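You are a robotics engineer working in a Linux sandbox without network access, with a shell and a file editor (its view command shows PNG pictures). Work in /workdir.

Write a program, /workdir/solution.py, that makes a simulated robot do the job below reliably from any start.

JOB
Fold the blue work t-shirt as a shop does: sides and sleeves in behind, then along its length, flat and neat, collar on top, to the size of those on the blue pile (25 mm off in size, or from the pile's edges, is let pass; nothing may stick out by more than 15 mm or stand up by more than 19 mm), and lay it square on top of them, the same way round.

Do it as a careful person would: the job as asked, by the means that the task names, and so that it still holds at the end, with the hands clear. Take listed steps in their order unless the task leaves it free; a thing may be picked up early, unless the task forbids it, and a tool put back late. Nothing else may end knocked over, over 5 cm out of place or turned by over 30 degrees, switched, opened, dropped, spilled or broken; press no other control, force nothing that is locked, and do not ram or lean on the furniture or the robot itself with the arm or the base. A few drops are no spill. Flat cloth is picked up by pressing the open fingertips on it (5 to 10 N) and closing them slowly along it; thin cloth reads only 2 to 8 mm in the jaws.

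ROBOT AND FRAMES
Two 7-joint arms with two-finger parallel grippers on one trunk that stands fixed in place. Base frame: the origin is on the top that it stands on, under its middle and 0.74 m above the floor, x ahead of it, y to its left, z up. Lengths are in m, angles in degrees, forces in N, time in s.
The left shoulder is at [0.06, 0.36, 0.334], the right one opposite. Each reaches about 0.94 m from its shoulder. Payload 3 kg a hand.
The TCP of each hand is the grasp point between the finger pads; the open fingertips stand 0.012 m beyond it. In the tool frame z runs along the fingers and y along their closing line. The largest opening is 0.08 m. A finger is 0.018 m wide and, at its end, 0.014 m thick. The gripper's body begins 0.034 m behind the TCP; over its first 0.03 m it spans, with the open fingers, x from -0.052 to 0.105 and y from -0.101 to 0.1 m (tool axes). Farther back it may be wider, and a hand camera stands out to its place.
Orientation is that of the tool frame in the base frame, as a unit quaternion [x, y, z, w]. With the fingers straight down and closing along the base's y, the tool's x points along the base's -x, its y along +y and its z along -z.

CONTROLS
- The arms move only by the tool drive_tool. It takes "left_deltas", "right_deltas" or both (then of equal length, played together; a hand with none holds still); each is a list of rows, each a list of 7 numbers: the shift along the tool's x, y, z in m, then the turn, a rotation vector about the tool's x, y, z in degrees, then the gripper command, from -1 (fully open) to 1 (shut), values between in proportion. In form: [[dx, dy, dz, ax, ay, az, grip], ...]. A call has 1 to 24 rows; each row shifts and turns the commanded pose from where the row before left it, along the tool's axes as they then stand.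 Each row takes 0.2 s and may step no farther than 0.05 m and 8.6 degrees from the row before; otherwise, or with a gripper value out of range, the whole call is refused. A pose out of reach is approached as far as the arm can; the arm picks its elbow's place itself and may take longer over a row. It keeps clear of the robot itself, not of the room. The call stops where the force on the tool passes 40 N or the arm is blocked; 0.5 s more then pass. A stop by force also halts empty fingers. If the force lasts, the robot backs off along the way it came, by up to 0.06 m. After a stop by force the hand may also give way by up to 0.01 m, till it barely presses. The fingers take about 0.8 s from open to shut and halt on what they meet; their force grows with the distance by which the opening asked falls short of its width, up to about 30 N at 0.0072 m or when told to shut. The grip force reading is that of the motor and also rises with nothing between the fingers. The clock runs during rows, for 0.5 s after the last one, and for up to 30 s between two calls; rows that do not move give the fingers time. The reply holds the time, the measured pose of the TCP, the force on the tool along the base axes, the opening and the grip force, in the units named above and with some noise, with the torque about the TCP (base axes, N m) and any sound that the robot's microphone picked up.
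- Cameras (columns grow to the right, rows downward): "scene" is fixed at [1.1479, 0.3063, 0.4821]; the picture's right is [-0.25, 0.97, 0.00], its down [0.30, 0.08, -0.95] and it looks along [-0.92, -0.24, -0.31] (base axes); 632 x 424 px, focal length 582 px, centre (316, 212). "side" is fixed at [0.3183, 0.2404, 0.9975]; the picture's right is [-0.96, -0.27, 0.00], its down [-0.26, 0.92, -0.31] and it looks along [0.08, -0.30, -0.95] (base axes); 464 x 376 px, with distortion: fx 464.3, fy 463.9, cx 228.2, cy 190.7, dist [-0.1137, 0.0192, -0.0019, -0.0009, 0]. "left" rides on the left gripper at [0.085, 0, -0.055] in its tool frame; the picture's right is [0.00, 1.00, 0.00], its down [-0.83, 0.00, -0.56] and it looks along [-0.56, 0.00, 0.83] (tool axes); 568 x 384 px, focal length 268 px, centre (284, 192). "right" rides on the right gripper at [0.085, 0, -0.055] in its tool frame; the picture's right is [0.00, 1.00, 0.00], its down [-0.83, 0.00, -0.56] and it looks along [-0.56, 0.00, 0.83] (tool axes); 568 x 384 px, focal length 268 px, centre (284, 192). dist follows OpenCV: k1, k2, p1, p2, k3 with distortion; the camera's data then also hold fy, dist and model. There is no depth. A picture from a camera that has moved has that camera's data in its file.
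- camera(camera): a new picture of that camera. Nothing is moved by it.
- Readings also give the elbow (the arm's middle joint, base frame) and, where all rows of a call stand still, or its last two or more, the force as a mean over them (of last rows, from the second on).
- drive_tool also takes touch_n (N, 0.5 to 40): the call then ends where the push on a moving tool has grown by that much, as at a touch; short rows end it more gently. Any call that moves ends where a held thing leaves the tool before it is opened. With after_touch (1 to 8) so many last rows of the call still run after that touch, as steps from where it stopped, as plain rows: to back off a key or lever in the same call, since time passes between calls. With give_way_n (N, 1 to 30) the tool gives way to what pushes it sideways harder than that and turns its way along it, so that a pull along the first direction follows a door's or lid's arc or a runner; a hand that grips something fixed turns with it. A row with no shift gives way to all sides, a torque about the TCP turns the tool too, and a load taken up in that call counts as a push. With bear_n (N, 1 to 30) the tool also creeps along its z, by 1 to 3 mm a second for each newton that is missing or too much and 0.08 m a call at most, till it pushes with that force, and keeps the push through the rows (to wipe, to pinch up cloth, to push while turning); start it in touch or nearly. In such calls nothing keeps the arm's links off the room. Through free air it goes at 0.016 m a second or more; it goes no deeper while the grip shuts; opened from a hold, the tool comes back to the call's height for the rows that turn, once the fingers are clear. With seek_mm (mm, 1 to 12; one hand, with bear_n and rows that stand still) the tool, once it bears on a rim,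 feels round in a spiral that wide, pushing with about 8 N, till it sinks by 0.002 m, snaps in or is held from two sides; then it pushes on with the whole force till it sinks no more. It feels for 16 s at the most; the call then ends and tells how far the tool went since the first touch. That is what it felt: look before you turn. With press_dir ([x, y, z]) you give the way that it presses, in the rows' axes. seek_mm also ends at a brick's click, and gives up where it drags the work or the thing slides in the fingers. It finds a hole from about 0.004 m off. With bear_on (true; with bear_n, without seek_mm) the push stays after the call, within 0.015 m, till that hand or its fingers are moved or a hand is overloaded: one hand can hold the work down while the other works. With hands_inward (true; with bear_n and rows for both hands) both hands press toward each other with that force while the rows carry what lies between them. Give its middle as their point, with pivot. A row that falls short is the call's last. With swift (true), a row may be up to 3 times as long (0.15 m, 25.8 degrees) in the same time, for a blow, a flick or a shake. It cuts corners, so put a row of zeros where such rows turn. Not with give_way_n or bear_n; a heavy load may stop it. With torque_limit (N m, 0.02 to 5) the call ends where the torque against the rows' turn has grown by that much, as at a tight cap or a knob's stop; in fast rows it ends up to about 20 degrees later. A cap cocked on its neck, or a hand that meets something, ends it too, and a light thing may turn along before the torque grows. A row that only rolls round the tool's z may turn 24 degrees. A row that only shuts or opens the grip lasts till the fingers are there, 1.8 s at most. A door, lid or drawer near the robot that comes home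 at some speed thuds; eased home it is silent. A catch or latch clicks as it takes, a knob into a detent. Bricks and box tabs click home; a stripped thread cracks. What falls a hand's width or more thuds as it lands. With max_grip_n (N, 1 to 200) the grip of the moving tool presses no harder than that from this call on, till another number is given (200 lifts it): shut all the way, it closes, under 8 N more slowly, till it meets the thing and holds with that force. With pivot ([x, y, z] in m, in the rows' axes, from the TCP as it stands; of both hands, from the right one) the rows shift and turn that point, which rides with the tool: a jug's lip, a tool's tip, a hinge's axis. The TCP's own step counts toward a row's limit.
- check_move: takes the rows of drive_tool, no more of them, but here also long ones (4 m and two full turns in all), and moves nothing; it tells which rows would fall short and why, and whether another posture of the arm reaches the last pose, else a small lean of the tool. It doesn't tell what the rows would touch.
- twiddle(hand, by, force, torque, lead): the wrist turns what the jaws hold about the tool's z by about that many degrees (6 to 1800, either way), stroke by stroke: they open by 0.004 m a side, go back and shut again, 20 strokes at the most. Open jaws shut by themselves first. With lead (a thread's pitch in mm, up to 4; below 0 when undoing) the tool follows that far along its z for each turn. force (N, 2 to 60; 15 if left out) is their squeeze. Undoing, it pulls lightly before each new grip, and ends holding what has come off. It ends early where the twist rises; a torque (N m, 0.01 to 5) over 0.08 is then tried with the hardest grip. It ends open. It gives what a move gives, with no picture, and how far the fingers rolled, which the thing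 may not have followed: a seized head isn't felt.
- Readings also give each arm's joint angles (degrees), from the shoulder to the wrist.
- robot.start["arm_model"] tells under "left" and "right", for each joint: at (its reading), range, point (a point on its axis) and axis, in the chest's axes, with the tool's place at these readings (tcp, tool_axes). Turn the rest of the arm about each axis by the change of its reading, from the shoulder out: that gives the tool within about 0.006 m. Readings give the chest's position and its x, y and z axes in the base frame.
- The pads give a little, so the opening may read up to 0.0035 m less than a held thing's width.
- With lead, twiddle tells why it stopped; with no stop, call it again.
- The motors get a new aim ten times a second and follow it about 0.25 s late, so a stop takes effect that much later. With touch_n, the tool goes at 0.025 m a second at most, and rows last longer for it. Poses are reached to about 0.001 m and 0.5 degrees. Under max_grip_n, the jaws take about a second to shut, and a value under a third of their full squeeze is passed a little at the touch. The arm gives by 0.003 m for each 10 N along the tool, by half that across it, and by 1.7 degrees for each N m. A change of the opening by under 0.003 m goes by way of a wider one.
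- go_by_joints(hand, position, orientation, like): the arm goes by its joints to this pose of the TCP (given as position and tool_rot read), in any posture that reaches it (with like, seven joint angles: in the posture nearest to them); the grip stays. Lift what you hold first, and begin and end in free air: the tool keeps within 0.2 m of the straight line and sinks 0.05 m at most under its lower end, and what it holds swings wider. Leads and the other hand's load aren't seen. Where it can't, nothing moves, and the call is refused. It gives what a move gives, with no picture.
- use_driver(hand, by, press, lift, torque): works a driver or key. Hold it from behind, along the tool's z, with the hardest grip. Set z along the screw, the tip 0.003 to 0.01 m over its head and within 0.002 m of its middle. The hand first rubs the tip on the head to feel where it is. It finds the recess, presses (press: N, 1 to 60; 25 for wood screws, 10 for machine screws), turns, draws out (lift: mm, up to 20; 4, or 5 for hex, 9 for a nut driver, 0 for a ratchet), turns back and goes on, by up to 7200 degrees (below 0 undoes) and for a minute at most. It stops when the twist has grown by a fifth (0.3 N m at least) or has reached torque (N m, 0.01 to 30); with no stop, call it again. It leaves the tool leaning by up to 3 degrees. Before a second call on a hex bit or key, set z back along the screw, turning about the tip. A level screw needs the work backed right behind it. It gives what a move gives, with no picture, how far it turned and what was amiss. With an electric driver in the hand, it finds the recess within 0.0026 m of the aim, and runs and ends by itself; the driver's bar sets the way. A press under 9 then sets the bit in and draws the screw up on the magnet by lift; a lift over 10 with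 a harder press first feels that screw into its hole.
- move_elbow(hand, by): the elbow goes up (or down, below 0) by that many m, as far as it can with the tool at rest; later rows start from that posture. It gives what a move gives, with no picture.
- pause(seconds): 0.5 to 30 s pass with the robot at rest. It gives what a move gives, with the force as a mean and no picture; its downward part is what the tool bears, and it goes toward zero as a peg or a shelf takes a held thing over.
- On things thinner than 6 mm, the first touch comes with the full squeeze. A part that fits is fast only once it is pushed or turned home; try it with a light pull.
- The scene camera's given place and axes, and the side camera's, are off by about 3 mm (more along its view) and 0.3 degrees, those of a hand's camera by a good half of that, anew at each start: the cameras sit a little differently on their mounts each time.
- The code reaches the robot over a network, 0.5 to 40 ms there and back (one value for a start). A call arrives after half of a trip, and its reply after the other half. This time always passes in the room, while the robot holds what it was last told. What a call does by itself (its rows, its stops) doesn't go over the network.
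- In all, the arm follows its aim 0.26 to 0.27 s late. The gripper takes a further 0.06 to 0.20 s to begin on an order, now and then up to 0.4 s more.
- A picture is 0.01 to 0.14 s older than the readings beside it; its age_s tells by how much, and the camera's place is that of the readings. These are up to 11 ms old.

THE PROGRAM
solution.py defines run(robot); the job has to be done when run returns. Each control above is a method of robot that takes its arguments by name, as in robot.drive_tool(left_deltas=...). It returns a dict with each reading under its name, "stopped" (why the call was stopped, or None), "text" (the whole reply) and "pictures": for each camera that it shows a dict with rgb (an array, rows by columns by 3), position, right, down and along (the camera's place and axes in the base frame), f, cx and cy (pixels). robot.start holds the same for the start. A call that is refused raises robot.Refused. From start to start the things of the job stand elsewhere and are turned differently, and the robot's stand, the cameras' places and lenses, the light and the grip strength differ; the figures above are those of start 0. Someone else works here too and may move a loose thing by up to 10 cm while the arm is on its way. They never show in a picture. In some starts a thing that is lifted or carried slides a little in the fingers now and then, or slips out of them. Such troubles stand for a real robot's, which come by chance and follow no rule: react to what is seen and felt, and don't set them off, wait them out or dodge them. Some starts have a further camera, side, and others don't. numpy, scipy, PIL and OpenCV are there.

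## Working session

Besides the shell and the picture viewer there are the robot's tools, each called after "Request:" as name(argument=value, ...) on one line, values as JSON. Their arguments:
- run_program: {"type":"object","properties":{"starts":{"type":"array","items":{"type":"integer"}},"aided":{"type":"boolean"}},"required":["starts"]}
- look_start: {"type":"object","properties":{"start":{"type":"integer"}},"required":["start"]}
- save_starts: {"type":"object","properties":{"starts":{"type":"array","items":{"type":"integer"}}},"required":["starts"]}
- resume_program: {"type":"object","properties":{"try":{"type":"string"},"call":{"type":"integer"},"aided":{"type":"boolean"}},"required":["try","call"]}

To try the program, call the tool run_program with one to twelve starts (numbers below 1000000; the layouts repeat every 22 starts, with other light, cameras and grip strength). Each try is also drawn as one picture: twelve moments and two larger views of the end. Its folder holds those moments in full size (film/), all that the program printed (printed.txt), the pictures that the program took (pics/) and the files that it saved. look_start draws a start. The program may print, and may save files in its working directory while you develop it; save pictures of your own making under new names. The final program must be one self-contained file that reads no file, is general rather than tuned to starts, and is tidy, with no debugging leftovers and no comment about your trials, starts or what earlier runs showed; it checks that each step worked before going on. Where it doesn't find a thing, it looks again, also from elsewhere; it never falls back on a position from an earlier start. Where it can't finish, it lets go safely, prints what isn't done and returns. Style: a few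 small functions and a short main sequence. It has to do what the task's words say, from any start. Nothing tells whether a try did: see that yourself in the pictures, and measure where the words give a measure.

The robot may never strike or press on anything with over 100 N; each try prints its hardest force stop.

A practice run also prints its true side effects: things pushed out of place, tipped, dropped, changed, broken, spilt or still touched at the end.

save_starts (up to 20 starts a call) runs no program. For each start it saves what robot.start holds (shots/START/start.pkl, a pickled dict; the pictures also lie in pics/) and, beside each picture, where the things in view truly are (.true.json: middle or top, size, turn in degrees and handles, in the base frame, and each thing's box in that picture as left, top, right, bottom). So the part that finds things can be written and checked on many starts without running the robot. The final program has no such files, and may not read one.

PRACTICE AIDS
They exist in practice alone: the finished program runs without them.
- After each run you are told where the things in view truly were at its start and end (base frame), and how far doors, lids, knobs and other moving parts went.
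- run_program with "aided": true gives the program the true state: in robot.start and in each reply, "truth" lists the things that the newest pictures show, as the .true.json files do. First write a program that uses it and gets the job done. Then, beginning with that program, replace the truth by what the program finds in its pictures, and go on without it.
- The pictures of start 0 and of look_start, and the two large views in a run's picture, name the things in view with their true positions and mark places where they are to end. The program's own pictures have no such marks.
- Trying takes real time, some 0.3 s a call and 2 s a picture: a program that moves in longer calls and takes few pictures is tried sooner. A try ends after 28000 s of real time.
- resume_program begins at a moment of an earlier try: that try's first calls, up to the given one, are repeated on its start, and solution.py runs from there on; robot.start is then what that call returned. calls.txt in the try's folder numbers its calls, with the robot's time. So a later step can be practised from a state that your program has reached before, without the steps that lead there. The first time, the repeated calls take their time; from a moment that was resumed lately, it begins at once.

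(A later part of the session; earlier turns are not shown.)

View /workdir/pics/scene0.png

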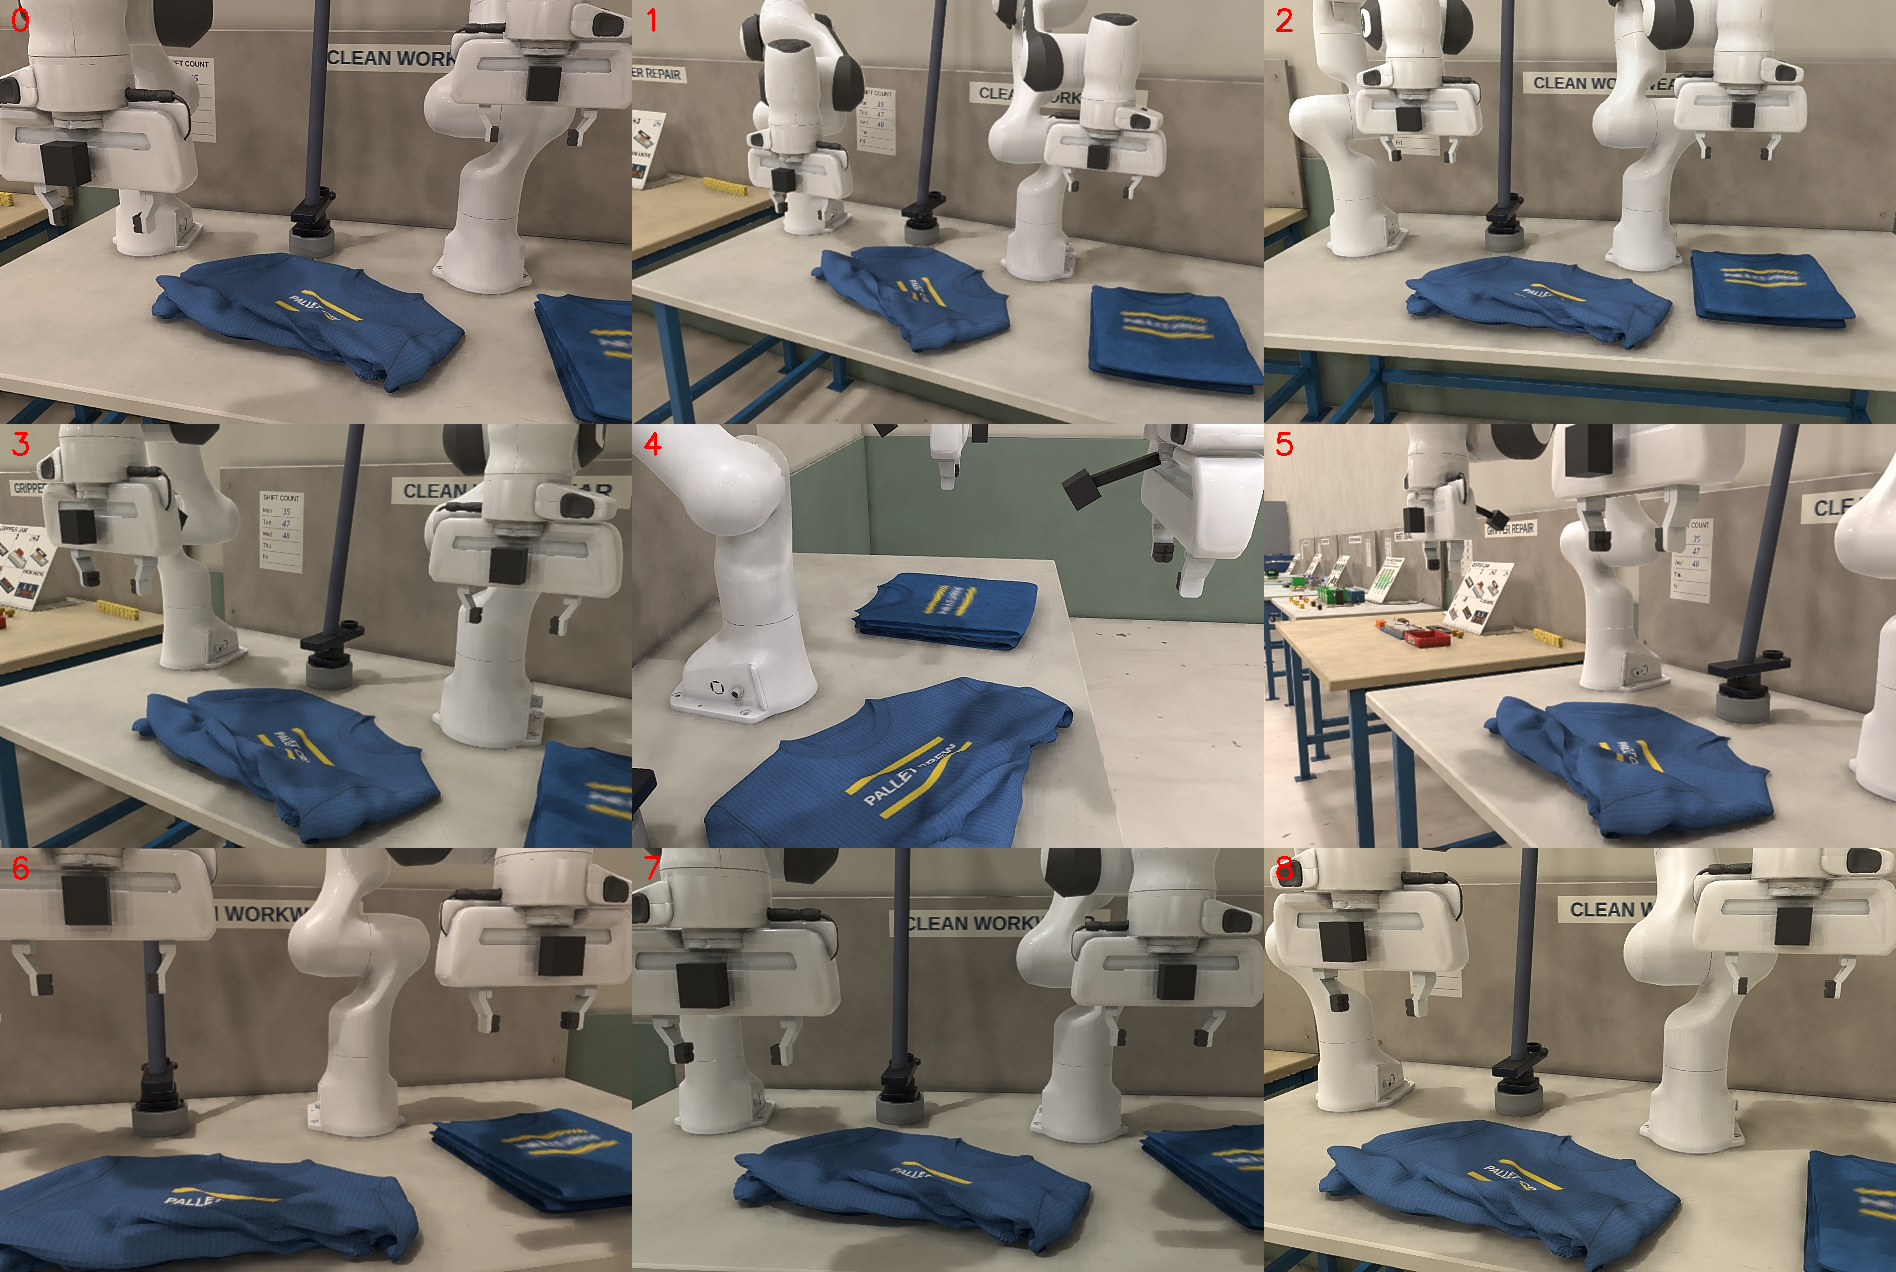

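View /workdir/pics/side0.png

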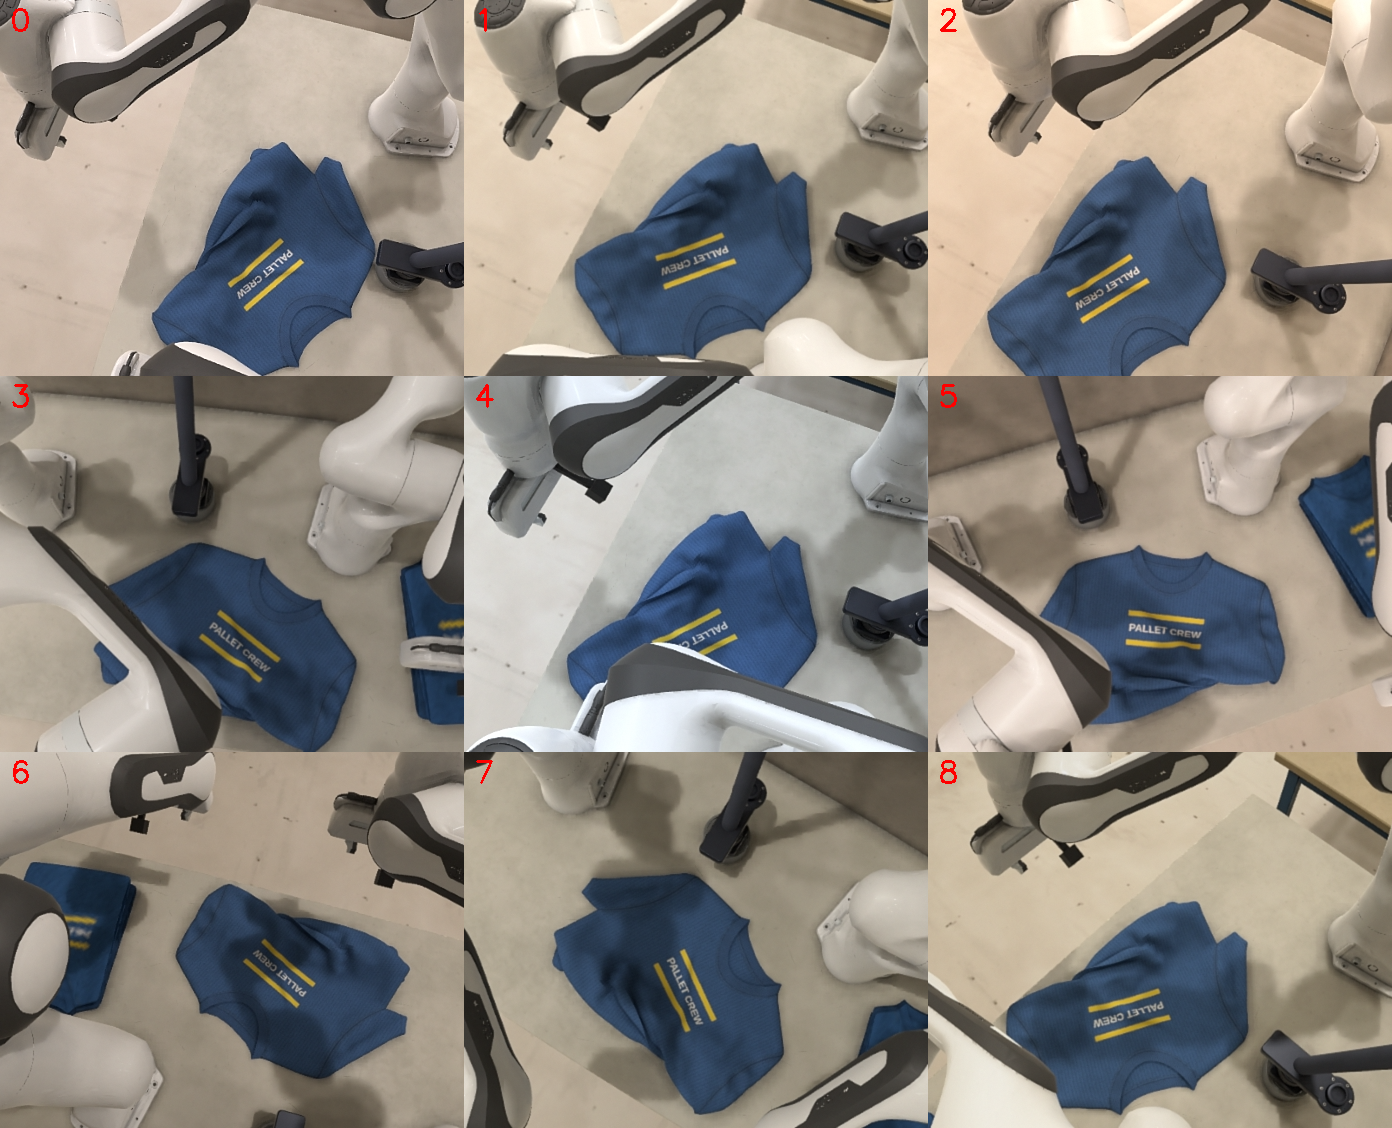

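```bash
cd /workdir; cat > vis.py <<'E'
import numpy as np,cv2,json,pickle
def project(p,P):
    d=P-np.array(p['position'])
    z=d@np.array(p['along']); x=d@np.array(p['right'])/z; y=d@np.array(p['down'])/z
    ok=z>0.02
    if 'dist' in p and p['dist'] is not None:
        k1,k2,p1,p2,k3=p['dist']; r2=x*x+y*y; ok&=r2<1.5
        g=1+k1*r2+k2*r2**2+k3*r2**3
        x,y=x*g+2*p1*x*y+p2*(r2+2*x*x),y*g+p1*(r2+2*y*y)+2*p2*x*y
    u=p['cx']+p['f']*x; v=p['cy']+p.get('fy',p['f'])*y
    return np.where(ok,u,-10),np.where(ok,v,-10)
def top(p,z=0.0,xr=(-0.3,0.8),yr=(-0.8,1.1),res=0.002,grid=True):
    # rows = x (down), cols = y (right)
    X,Y=np.meshgrid(np.arange(*xr,res),np.arange(*yr,res),indexing='ij')
    u,v=project(p,np.stack([X,Y,np.full_like(X,z)],-1))
    im=cv2.remap(np.ascontiguousarray(p['rgb'][...,::-1]),(u-.5).astype('f4'),(v-.5).astype('f4'),cv2.INTER_LINEAR)
    if grid: drawgrid(im,xr,yr,res)
    return im
def drawgrid(im,xr,yr,res):
    for x in np.arange(np.ceil(xr[0]*10-1e-6),xr[1]*10):
        r=int(round((x/10-xr[0])/res)); 
        cv2.putText(im,f'{x/10:.1f}',(0,r),0,.4,(0,0,255),1)
        for y in np.arange(np.ceil(yr[0]*10-1e-6),yr[1]*10):
            c=int(round((y/10-yr[0])/res)); cv2.drawMarker(im,(c,r),(0,0,255),cv2.MARKER_CROSS,5)
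    for y in np.arange(np.ceil(yr[0]*10-1e-6),yr[1]*10):
        c=int(round((y/10-yr[0])/res)); cv2.putText(im,f'{y/10:.1f}',(c-12,10),0,.4,(0,0,255),1)
def load(png):
    p=json.load(open(png[:-4]+'.json')); p['rgb']=cv2.imread(png)[...,::-1]; return p
E
python3 -c "
from vis import *
ims=[]
for i in [1,2,18,4]:
    s=pickle.load(open(f'shots/{i}/start.pkl','rb'))
    ims.append(top(s['pictures']['scene']))
cv2.imwrite('pics/t.png',np.vstack([np.hstack(ims[:2]),np.hstack(ims[2:])]))
ims=[]
for i in [1,7,6,5]:
    s=pickle.load(open(f'shots/{i}/start.pkl','rb'))
    ims.append(top(s['pictures']['side'],0.01,(-0.1,0.7),(-0.35,0.55),0.00125))
cv2.imwrite('pics/t2.png',np.vstack([np.hstack(ims[:2]),np.hstack(ims[2:])]))
"
```

```text
(no output)
```

View /workdir/pics/t.png

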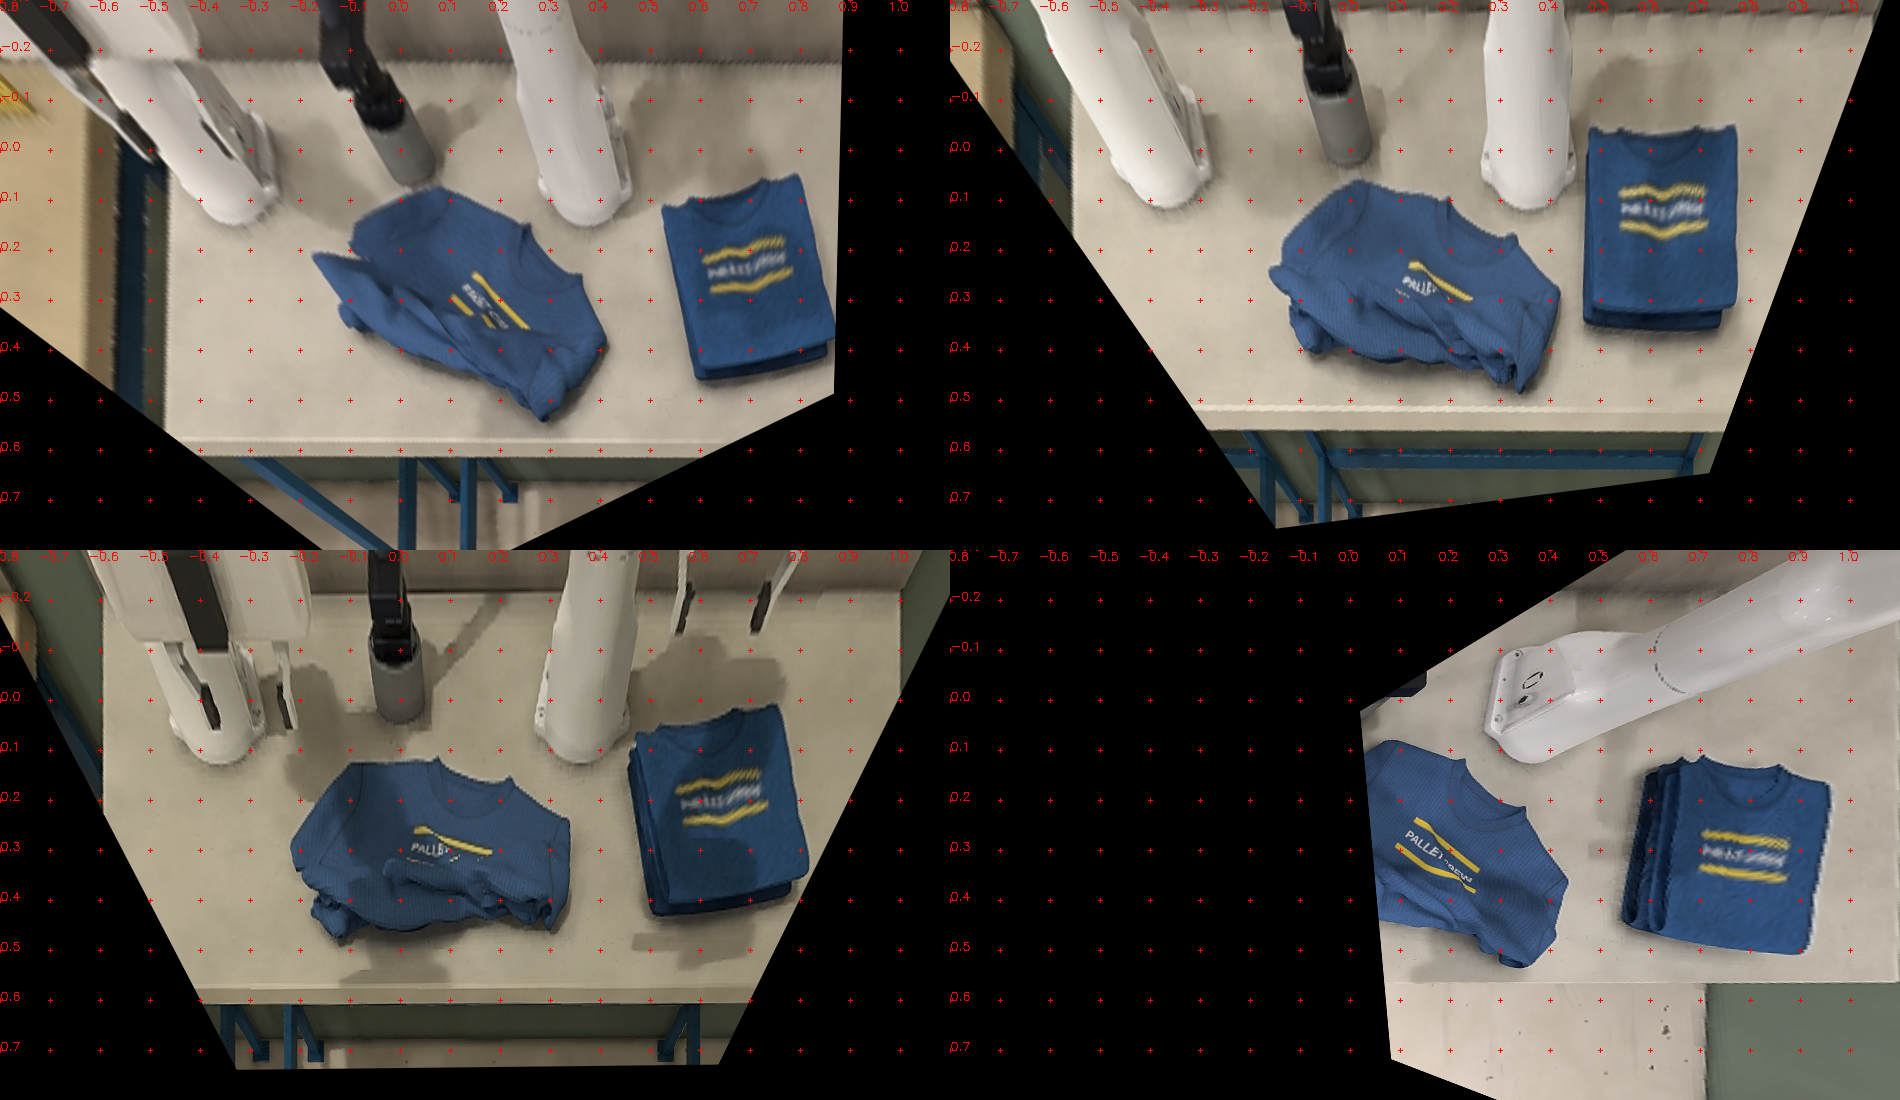

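View /workdir/pics/t2.png

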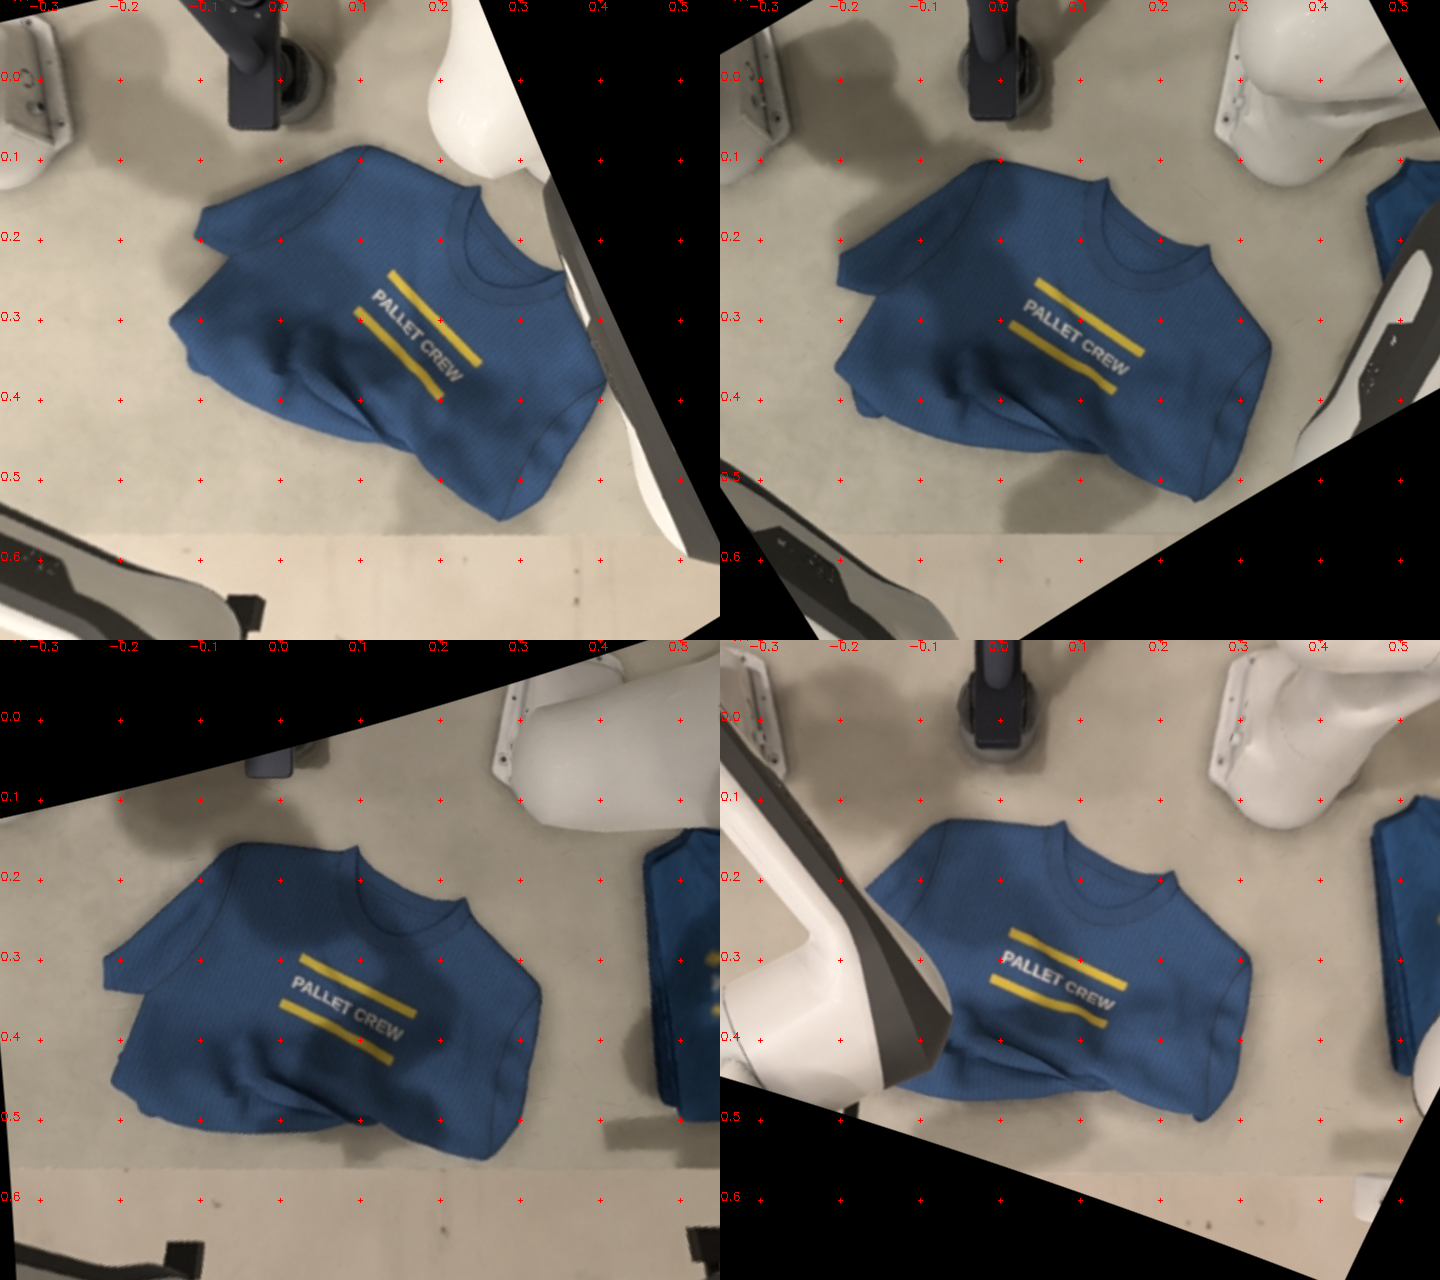

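```bash
cd /workdir; cat > lib.py <<'E'
import time, pickle
import numpy as np, cv2
from scipy.spatial.transform import Rotation as Rot, Slerp
HANDS=('left','right')
DOWN=Rot.from_quat([0,1,0,0])
def ori(yaw=0,pitch=0,roll=0):
    """fingers down; yaw about vertical; pitch>0 swings the fingers toward the camera side (camera looks more downward)"""
    return Rot.from_euler('z',yaw,degrees=True)*DOWN*Rot.from_euler('y',pitch,degrees=True)*Rot.from_euler('x',roll,degrees=True)
class Rig:
    def __init__(s,robot):
        s.robot=robot; s.r=robot.start; s.grip={h:(-1 if s.r[h+'_width']>0.07 else 1 if s.r[h+'_width']<0.02 else 1-s.r[h+'_width']/0.04) for h in HANDS}; s.t0=time.time(); s.n=0
    def pos(s,h): return np.array(s.r[h+'_position'])
    def rot(s,h): return Rot.from_quat(s.r[h+'_tool_rot'])
    def log(s,tag=''):
        r=s.r
        print(f"[{s.n} {time.time()-s.t0:.0f}s sim {r['time_s']:.1f}] {tag}",'stopped:',r['stopped'],list(r.get('pictures',{})))
        for h in HANDS: print('   ',h,r[h+'_position'],'F',r[h+'_contact_force'],'w',r[h+'_width'],'q',r[h+'_joint angles'])
        if 'truth' in r:
            T=r['truth']; T=T['things'] if isinstance(T,dict) else T
            for t in T:
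                if 'blue' in t['name']: print('    ',{k:v for k,v in t.items() if k not in('box','name')})
    def drive(s,rows,**kw):
        s.r=s.robot.drive_tool(**{h+'_deltas':np.asarray(v).tolist() for h,v in rows.items()},**kw); s.n+=1
        for h,v in rows.items(): s.grip[h]=float(v[-1][6])
        return s.r
    def follow(s,paths,**kw):
        """paths: hand -> list of (p,R,grip), one per row"""
        n=len(next(iter(paths.values())))
        for a in range(0,n,24):
            rows={}
            for h,path in paths.items():
                p,R=(s.pos(h),s.rot(h)) if a==0 else path[a-1][:2]; out=[]
                for q,Q,g in path[a:a+24]:
                    out.append([*R.inv().apply(np.array(q)-p),*(R.inv()*Q).as_rotvec(degrees=True),s.grip[h] if g is None else g]); p,R=np.array(q),Q
                rows[h]=out
            s.drive(rows,**kw)
            if s.r['stopped']: break
        return s.r
    def go(s,step=0.045,turn=8,hold=0,**goals):
        """goals: hand -> list of (p,R[,grip]) waypoints (equal counts) or one"""
        kw={k:goals.pop(k) for k in list(goals) if k not in HANDS}
        goals={h:(g if isinstance(g,list) else [g]) for h,g in goals.items()}
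        cur={h:(s.pos(h),s.rot(h)) for h in goals}; paths={h:[] for h in goals}
        for i in range(len(next(iter(goals.values())))):
            tg={h:(cur[h][0] if g[i][0] is None else np.array(g[i][0],float),cur[h][1] if g[i][1] is None else g[i][1],g[i][2] if len(g[i])>2 else None) for h,g in goals.items()}
            st=step[i] if isinstance(step,list) else step
            n=max(1,*[int(np.ceil(max(np.linalg.norm(tg[h][0]-cur[h][0])/st,np.degrees((cur[h][1].inv()*tg[h][1]).magnitude())/turn))) for h in goals])
            for h in goals:
                rv=(cur[h][1].inv()*tg[h][1]).as_rotvec()
                for k in range(1,n+1):
                    paths[h].append((cur[h][0]+(tg[h][0]-cur[h][0])*k/n,cur[h][1]*Rot.from_rotvec(rv*k/n),tg[h][2]))
                cur[h]=tg[h][:2]
        for h in goals: paths[h]+= [paths[h][-1]]*hold
        return s.follow(paths,**kw)
    def cam(s,c):
        r=s.robot.camera(camera=c); s.n+=1
        if 'truth' in r: s.r['truth']=r['truth']
        return r['pictures'][c]
E
cat > solution.py <<'E'
import sys; sys.path.insert(0,'/workdir')
from lib import *
def run(robot):
    g=Rig(robot); g.log('start')
    g.go(left=([0.35,0.35,0.5],ori(0,25)),right=([0.35,-0.1,0.5],ori(0,25))); g.log('look')
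    print(g.r['text'])
    r=robot.camera(camera='left'); print(r.keys(), r['text']); g.log('cam')
    g.cam('right'); g.log('cam')
    # shoulders of start 0
    u=np.array([np.sin(np.radians(32)),np.cos(np.radians(32))]) # across the shirt, to the left
    d=np.array([u[1],-u[0]])
    neck=np.array([0.14,0.18])
    L=neck+0.16*u+0.06*d; R=neck-0.16*u+0.06*d
    g.go(left=[([*L,0.2],ori(-32-90)),([*L,0.04],None)],right=[([*R,0.2],ori(-32+90)),([*R,0.04],None)]); g.log('over')
    for h in HANDS:
        g.drive({h:[[0,0,0.005,0,0,0,-1]]*8},touch_n=4); g.log('touch'); print(g.r['text'])
    rows=[[0,0,0,0,0,0,a] for a in np.linspace(-1,1,12)]+[[0,0,0,0,0,0,1]]*3
    g.drive({'left':rows,'right':rows},bear_n=7); g.log('pinch'); print(g.r['text'])
    g.cam('left');g.cam('right');g.cam('scene')
    g.go(left=([*L,0.15],None),right=([*R,0.15],None),step=0.03); g.log('lift')
    g.cam('scene')
    g.go(left=([0.45,0.16,0.6],ori(-90)),right=([0.45,-0.16,0.6],ori(90)),step=0.03); g.log('lift')
    g.cam('scene')
    g.go(left=([0.7,0.16,0.6],ori(-90)),right=([0.7,-0.16,0.6],ori(90)),step=0.03); g.log('lift')
    g.cam('scene');g.cam('side');g.cam('left')
E
```

```text
(no output)
```

Request:
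run_program(starts=[0], aided=true)

```text
start 0: the program ran to its end; ended at 22 s after 18 calls; force stops 1, the hardest at 55 N; side effects: none; picture: runs/004_start0/film.png
truly, at the start (base frame, m): blue work t-shirt middle [0.313, 0.057, 0.016], its own corners (two of the hem, then the upper outer ends) [[0.307, -0.207, 0.002], [0.347, 0.244, 0.002], [0.387, 0.236, 0.029], [0.187, -0.102, 0.001]], the middle of its top edge [0.14, 0.18, 0.002], 45% lying open; folded work t-shirt middle [0.305, 0.6, 0.029], turned 96.0 degrees; folded work t-shirt middle [0.291, 0.588, 0.009], turned 94.0 degrees
truly, at the end (base frame, m): blue work t-shirt middle [0.313, 0.057, 0.016], its own corners (two of the hem, then the upper outer ends) [[0.307, -0.207, 0.002], [0.347, 0.244, 0.002], [0.387, 0.236, 0.029], [0.187, -0.102, 0.001]], the middle of its top edge [0.14, 0.18, 0.002], 45% lying open
bow: [0.0324, 0.6837, 0.3654]
right_position: [0.1044, 0.0111, 0.1484]
right_tool_rot: [-0.486, 0.874, 0.003, -0.003]
right_contact_force: [0.2, 0.4, 0.1]
right_mean force: [-0.15, 0.06, -0.09]
right_wrist_torque: [-0.04, -0.02, -0.02]
right_width: 0.0
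right_grip_force: 23.1
right_joint angles: [44.9, -10.7, 41.4, 160.7, 16.2, 28.1, 13.3]
right_elbow: [0.0253, -0.3159, 0.6551]
left joints allow a turn about the tool's z of: [160.0, -160.0]
right joints allow a turn about the tool's z of: [50.0, -230.0]
chest position: [0.0001, -0.0, 0.3339]
chest axes: [[1.0, 0.0, 0.0], [0.0, 1.0, 0.0], [0.0, 0.0, 1.0]]
[10 16s sim 14.0] lift stopped: stopped in row 2 (left hand): the force on the tool passed its limit at 55 N (the readings are from after the stop); the commanded pose is now the measured one []
    left [0.2606, 0.2791, 0.2115] F [0.4, 0.2, -0.3] w 0.0015 q [74.6, -97.1, -67.4, 173.8, -61.3, 101.0, -44.0]
    right [0.1047, 0.0111, 0.1486] F [0.6, -1.1, 0.1] w 0.0 q [44.9, -10.7, 41.4, 160.7, 16.3, 28.2, 13.3]
     {'centre': [0.313, 0.057, 0.016], 'corners': [[0.481, 0.238, 0.016], [0.287, 0.332, 0.004], [0.063, -0.04, 0.002], [0.367, -0.182, 0.018]], 'top_z': 0.058, 'own_corners': [[0.307, -0.207, 0.002], [0.347, 0.244, 0.002], [0.387, 0.236, 0.029], [0.187, -0.102, 0.001]], 'lies_open': 0.45, 'neck': [0.14, 0.18, 0.002]}
[12 21s sim 18.6] lift stopped: None []
    left [0.4487, 0.159, 0.6002] F [-0.4, -0.6, 0.2] w 0.0 q [107.9, -37.7, -50.0, 95.3, -29.2, 108.6, -36.1]
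    right [0.4494, -0.1596, 0.6002] F [0.4, 0.2, -0.1] w 0.0 q [35.3, -17.3, -6.3, 97.3, -1.7, 99.9, -61.0]
     {'centre': [0.313, 0.057, 0.016], 'corners': [[0.481, 0.238, 0.016], [0.287, 0.332, 0.004], [0.063, -0.04, 0.002], [0.367, -0.182, 0.018]], 'top_z': 0.058, 'own_corners': [[0.307, -0.207, 0.002], [0.347, 0.244, 0.002], [0.387, 0.236, 0.029], [0.187, -0.102, 0.001]], 'lies_open': 0.45, 'neck': [0.14, 0.18, 0.002]}
[14 26s sim 22.5] lift stopped: None []
    left [0.6579, 0.1621, 0.6009] F [0.5, -0.2, -0.7] w 0.0 q [25.7, 33.6, -18.8, 28.9, 11.3, 118.2, -74.8]
    right [0.6576, -0.1603, 0.6006] F [0.3, 0.1, -0.5] w 0.0 q [22.8, 34.1, -11.4, 27.5, 6.9, 118.7, -73.3]
     {'centre': [0.313, 0.057, 0.016], 'corners': [[0.481, 0.238, 0.016], [0.287, 0.332, 0.004], [0.063, -0.04, 0.002], [0.367, -0.182, 0.018]], 'top_z': 0.058, 'own_corners': [[0.307, -0.207, 0.002], [0.347, 0.244, 0.002], [0.387, 0.236, 0.029], [0.187, -0.102, 0.001]], 'lies_open': 0.45, 'neck': [0.14, 0.18, 0.002]}
```

```bash
cd /workdir/runs/004_start0; ls -R; cat calls.txt | cut -c1-250; head -150 printed.txt | cut -c1-260
```

```text
.:
calls.txt
film
film.png
pics
printed.txt
solution.py

./film:
00_0s.png
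01_6s.png
02_6s.png
03_13s.png
04_13s.png
05_13s.png
06_14s.png
07_14s.png
08_19s.png
09_22s.png
10_22s.png
11_22s.png

./pics:
000_left.json
000_left.png
000_right.json
000_right.png
000_scene.json
000_scene.png
000_side.json
000_side.png
002_left.json
002_left.png
003_right.json
003_right.png
010_left.json
010_left.png
011_right.json
011_right.png
012_scene.json
012_scene.png
014_scene.json
014_scene.png
016_scene.json
016_scene.png
018_scene.json
018_scene.png
019_side.json
019_side.png
020_left.json
020_left.png
1 2.4 s drive_tool
2 2.4 s camera
3 2.4 s camera
4 6.4 s drive_tool
5 7.1 s drive_tool
6 9.2 s drive_tool
7 13.2 s drive_tool
8 13.2 s camera
9 13.2 s camera
10 13.2 s camera
11 14.0 s drive_tool
12 14.0 s camera
13 18.6 s drive_tool
14 18.6 s camera
15 22.5 s drive_tool
16 22.5 s camera
17 22.5 s camera
18 22.5 s camera
[0 0s sim 0.0] start stopped: None ['scene', 'right', 'left', 'side']
    left [0.4139, 0.3869, 0.3534] F [0.1, -0.4, -0.2] w 0.0801 q [-3.7, -35.8, -0.6, 149.4, -0.4, 66.4, -4.1]
    right [0.6753, -0.035, 0.2981] F [0.6, 0.6, -0.3] w 0.0799 q [24.3, 28.1, 4.5, 84.2, -2.3, 67.8, 29.1]
     {'centre': [0.313, 0.057, 0.016], 'corners': [[0.481, 0.238, 0.016], [0.287, 0.332, 0.004], [0.063, -0.04, 0.002], [0.367, -0.182, 0.018]], 'top_z': 0.058, 'own_corners': [[0.307, -0.207, 0.002], [0.347, 0.244, 0.002], [0.387, 0.236, 0.029], [0.187, -0.10
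[1 2s sim 2.4] look stopped: None []
    left [0.3502, 0.351, 0.5] F [0.3, -0.5, -0.3] w 0.0801 q [-2.2, -30.3, 2.5, 121.2, 1.4, 114.0, 0.0]
    right [0.3496, -0.0987, 0.4985] F [0.4, -0.7, 0.4] w 0.0799 q [24.5, -17.1, 8.1, 110.7, 15.7, 107.2, 33.9]
     {'centre': [0.313, 0.057, 0.016], 'corners': [[0.481, 0.238, 0.016], [0.287, 0.332, 0.004], [0.063, -0.04, 0.002], [0.367, -0.182, 0.018]], 'top_z': 0.058, 'own_corners': [[0.307, -0.207, 0.002], [0.347, 0.244, 0.002], [0.387, 0.236, 0.029], [0.187, -0.10
time_s: 2.4
left_position: [0.3502, 0.351, 0.5]
left_tool_rot: [0.0, 0.976, -0.001, -0.216]
left_contact_force: [0.3, -0.5, -0.3]
left_wrist_torque: [-0.01, -0.02, -0.02]
left_width: 0.0801
left_grip_force: 0.1
left_joint angles: [-2.2, -30.3, 2.5, 121.2, 1.4, 114.0, 0.0]
left_elbow: [-0.0281, 0.3522, 0.6474]
right_position: [0.3496, -0.0987, 0.4985]
right_tool_rot: [0.003, 0.977, -0.001, -0.214]
right_contact_force: [0.4, -0.7, 0.4]
right_wrist_torque: [0.02, -0.01, 0.0]
right_width: 0.0799
right_grip_force: 0.0
right_joint angles: [24.5, -17.1, 8.1, 110.7, 15.7, 107.2, 33.9]
right_elbow: [0.0402, -0.3564, 0.6595]
left joints allow a turn about the tool's z of: [310.0, -220.0]
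right joints allow a turn about the tool's z of: [90.0, -250.0]
chest position: [0.0001, -0.0, 0.3339]
chest axes: [[1.0, -0.0001, -0.0001], [0.0001, 1.0, 0.0], [0.0001, 0.0, 1.0]]
dict_keys(['stopped', 'text', 'taken', 'truth', 'pictures']) taken
[1 3s sim 2.4] cam stopped: None []
    left [0.3502, 0.351, 0.5] F [0.3, -0.5, -0.3] w 0.0801 q [-2.2, -30.3, 2.5, 121.2, 1.4, 114.0, 0.0]
    right [0.3496, -0.0987, 0.4985] F [0.4, -0.7, 0.4] w 0.0799 q [24.5, -17.1, 8.1, 110.7, 15.7, 107.2, 33.9]
     {'centre': [0.313, 0.057, 0.016], 'corners': [[0.481, 0.238, 0.016], [0.287, 0.332, 0.004], [0.063, -0.04, 0.002], [0.367, -0.182, 0.018]], 'top_z': 0.058, 'own_corners': [[0.307, -0.207, 0.002], [0.347, 0.244, 0.002], [0.387, 0.236, 0.029], [0.187, -0.10
[2 4s sim 2.4] cam stopped: None []
    left [0.3502, 0.351, 0.5] F [0.3, -0.5, -0.3] w 0.0801 q [-2.2, -30.3, 2.5, 121.2, 1.4, 114.0, 0.0]
    right [0.3496, -0.0987, 0.4985] F [0.4, -0.7, 0.4] w 0.0799 q [24.5, -17.1, 8.1, 110.7, 15.7, 107.2, 33.9]
     {'centre': [0.313, 0.057, 0.016], 'corners': [[0.481, 0.238, 0.016], [0.287, 0.332, 0.004], [0.063, -0.04, 0.002], [0.367, -0.182, 0.018]], 'top_z': 0.058, 'own_corners': [[0.307, -0.207, 0.002], [0.347, 0.244, 0.002], [0.387, 0.236, 0.029], [0.187, -0.10
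[3 7s sim 6.4] over stopped: None []
    left [0.2812, 0.2873, 0.2212] F [1.3, -0.2, 1.0] w 0.0801 q [72.2, -90.3, -62.0, 173.8, -61.8, 95.3, -46.9]
    right [0.1042, 0.0104, 0.2031] F [-0.7, -0.1, 0.2] w 0.0799 q [48.6, -21.7, 37.4, 158.8, 20.9, 40.6, 9.7]
     {'centre': [0.313, 0.057, 0.016], 'corners': [[0.481, 0.238, 0.016], [0.287, 0.332, 0.004], [0.063, -0.04, 0.002], [0.367, -0.182, 0.018]], 'top_z': 0.058, 'own_corners': [[0.307, -0.207, 0.002], [0.347, 0.244, 0.002], [0.387, 0.236, 0.029], [0.187, -0.10
[4 8s sim 7.1] touch stopped: None []
    left [0.281, 0.2878, 0.2199] F [-0.1, 0.4, 0.7] w 0.0801 q [72.7, -90.9, -62.5, 173.7, -62.3, 96.0, -46.4]
    right [0.1043, 0.0102, 0.2034] F [0.3, 0.5, -0.4] w 0.0799 q [48.7, -21.8, 37.3, 158.9, 21.1, 40.5, 9.6]
     {'centre': [0.313, 0.057, 0.016], 'corners': [[0.481, 0.238, 0.016], [0.287, 0.332, 0.004], [0.063, -0.04, 0.002], [0.367, -0.182, 0.018]], 'top_z': 0.058, 'own_corners': [[0.307, -0.207, 0.002], [0.347, 0.244, 0.002], [0.387, 0.236, 0.029], [0.187, -0.10
time_s: 7.1
left_position: [0.281, 0.2878, 0.2199]
left_tool_rot: [0.836, 0.548, 0.001, -0.019]
left_contact_force: [-0.1, 0.4, 0.7]
left_wrist_torque: [0.03, 0.01, 0.02]
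left_width: 0.0801
left_grip_force: 0.0
left_joint angles: [72.7, -90.9, -62.5, 173.7, -62.3, 96.0, -46.4]
left_elbow: [0.0348, 0.6852, 0.3688]
left hand out of reach, approached as far as the arm can: row 1 (row 1: the arm would meet the robot's body; short by 0.005 m and 0.0 degrees)
right_position: [0.1043, 0.0102, 0.2034]
right_tool_rot: [-0.486, 0.874, 0.004, -0.003]
right_contact_force: [0.3, 0.5, -0.4]
right_wrist_torque: [-0.03, 0.0, 0.0]
right_width: 0.0799
right_grip_force: 0.1
right_joint angles: [48.7, -21.8, 37.3, 158.9, 21.1, 40.5, 9.6]
right_elbow: [-0.0167, -0.3694, 0.652]
left joints allow a turn about the tool's z of: [0.0, -60.0]
chest position: [0.0001, -0.0, 0.3339]
chest axes: [[1.0, 0.0, 0.0], [0.0, 1.0, 0.0], [0.0, 0.0, 1.0]]
[5 10s sim 9.2] touch stopped: None []
    left [0.281, 0.2877, 0.2199] F [0.3, 0.0, 0.3] w 0.0801 q [72.6, -90.9, -62.4, 173.8, -62.3, 96.0, -46.5]
    right [0.1047, 0.0114, 0.1619] F [-0.5, 0.4, 0.4] w 0.0799 q [46.0, -13.6, 40.4, 160.2, 18.1, 31.3, 12.0]
     {'centre': [0.313, 0.057, 0.016], 'corners': [[0.481, 0.238, 0.016], [0.287, 0.332, 0.004], [0.063, -0.04, 0.002], [0.367, -0.182, 0.018]], 'top_z': 0.058, 'own_corners': [[0.307, -0.207, 0.002], [0.347, 0.244, 0.002], [0.387, 0.236, 0.029], [0.187, -0.10
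time_s: 9.2
left_position: [0.281, 0.2877, 0.2199]
left_tool_rot: [0.836, 0.548, 0.001, -0.019]
left_contact_force: [0.3, 0.0, 0.3]
left_wrist_torque: [0.01, -0.02, -0.02]
left_width: 0.0801
left_grip_force: 0.0
left_joint angles: [72.6, -90.9, -62.4, 173.8, -62.3, 96.0, -46.5]
left_elbow: [0.0363, 0.6828, 0.3645]
right_position: [0.1047, 0.0114, 0.1619]
right_tool_rot: [-0.486, 0.874, 0.003, -0.003]
right_contact_force: [-0.5, 0.4, 0.4]
right_wrist_torque: [-0.01, 0.03, -0.02]
right_width: 0.0799
right_grip_force: 0.0
right_joint angles: [46.0, -13.6, 40.4, 160.2, 18.1, 31.3, 12.0]
right_elbow: [0.0114, -0.3326, 0.6558]
right joints allow a turn about the tool's z of: [50.0, -230.0]
chest position: [0.0001, -0.0, 0.3339]
chest axes: [[1.0, 0.0, 0.0], [0.0, 1.0, 0.0], [0.0, 0.0, 1.0]]
[6 13s sim 13.2] pinch stopped: None []
    left [0.2752, 0.2856, 0.2104] F [-0.3, -0.4, 0.0] w 0.0001 q [71.5, -90.1, -65.0, 174.3, -62.2, 94.6, -47.0]
    right [0.1044, 0.0111, 0.1484] F [0.2, 0.4, 0.1] w 0.0 q [44.9, -10.7, 41.4, 160.7, 16.2, 28.1, 13.3]
     {'centre': [0.313, 0.057, 0.016], 'corners': [[0.481, 0.238, 0.016], [0.287, 0.332, 0.004], [0.063, -0.04, 0.002], [0.367, -0.182, 0.018]], 'top_z': 0.058, 'own_corners': [[0.307, -0.207, 0.002], [0.347, 0.244, 0.002], [0.387, 0.236, 0.029], [0.187, -0.10
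time_s: 13.2
left_position: [0.2752, 0.2856, 0.2104]
left_tool_rot: [0.836, 0.549, -0.023, -0.022]
left_contact_force: [-0.3, -0.4, 0.0]
left_mean force: [-0.01, -0.09, -0.16]
left_wrist_torque: [-0.04, 0.02, -0.01]
left_width: 0.0001
left_grip_force: 23.5
left_joint angles: [71.5, -90.1, -65.0, 174.3, -62.2, 94.6, -47.0]
left_elbow: [0.0324, 0.6837, 0.3654]
right_position: [0.1044, 0.0111, 0.1484]
right_tool_rot: [-0.486, 0.874, 0.003, -0.003]
right_contact_force: [0.2, 0.4, 0.1]
right_mean force: [-0.15, 0.06, -0.09]
right_wrist_torque: [-0.04, -0.02, -0.02]
right_width: 0.0
right_grip_force: 23.1
right_joint angles: [44.9, -10.7, 41.4, 160.7, 16.2, 28.1, 13.3]
right_elbow: [0.0253, -0.3159, 0.6551]
left joints allow a turn about the tool's z of: [160.0, -160.0]
right joints allow a turn about the tool's z of: [50.0, -230.0]
chest position: [0.0001, -0.0, 0.3339]
chest axes: [[1.0, 0.0, 0.0], [0.0, 1.0, 0.0], [0.0, 0.0, 1.0]]
[10 16s sim 14.0] lift stopped: stopped in row 2 (left hand): the force on the tool passed its limit at 55 N (the readings are from after the stop); the commanded pose is now the measured one []
    left [0.2606, 0.2791, 0.2115] F [0.4, 0.2, -0.3] w 0.0015 q [74.6, -97.1, -67.4, 173.8, -61.3, 101.0, -44.0]
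    right [0.1047, 0.0111, 0.1486] F [0.6, -1.1, 0.1] w 0.0 q [44.9, -10.7, 41.4, 160.7, 16.3, 28.2, 13.3]
     {'centre': [0.313, 0.057, 0.016], 'corners': [[0.481, 0.238, 0.016], [0.287, 0.332, 0.004], [0.063, -0.04, 0.002], [0.367, -0.182, 0.018]], 'top_z': 0.058, 'own_corners': [[0.307, -0.207, 0.002], [0.347, 0.244, 0.002], [0.387, 0.236, 0.029], [0.187, -0.10
[12 21s sim 18.6] lift stopped: None []
    left [0.4487, 0.159, 0.6002] F [-0.4, -0.6, 0.2] w 0.0 q [107.9, -37.7, -50.0, 95.3, -29.2, 108.6, -36.1]
    right [0.4494, -0.1596, 0.6002] F [0.4, 0.2, -0.1] w 0.0 q [35.3, -17.3, -6.3, 97.3, -1.7, 99.9, -61.0]
     {'centre': [0.313, 0.057, 0.016], 'corners': [[0.481, 0.238, 0.016], [0.287, 0.332, 0.004], [0.063, -0.04, 0.002], [0.367, -0.182, 0.018]], 'top_z': 0.058, 'own_corners': [[0.307, -0.207, 0.002], [0.347, 0.244, 0.002], [0.387, 0.236, 0.029], [0.187, -0.10
[14 26s sim 22.5] lift stopped: None []
    left [0.6579, 0.1621, 0.6009] F [0.5, -0.2, -0.7] w 0.0 q [25.7, 33.6, -18.8, 28.9, 11.3, 118.2, -74.8]
    right [0.6576, -0.1603, 0.6006] F [0.3, 0.1, -0.5] w 0.0 q [22.8, 34.1, -11.4, 27.5, 6.9, 118.7, -73.3]
     {'centre': [0.313, 0.057, 0.016], 'corners': [[0.481, 0.238, 0.016], [0.287, 0.332, 0.004], [0.063, -0.04, 0.002], [0.367, -0.182, 0.018]], 'top_z': 0.058, 'own_corners': [[0.307, -0.207, 0.002], [0.347, 0.244, 0.002], [0.387, 0.236, 0.029], [0.187, -0.10
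```

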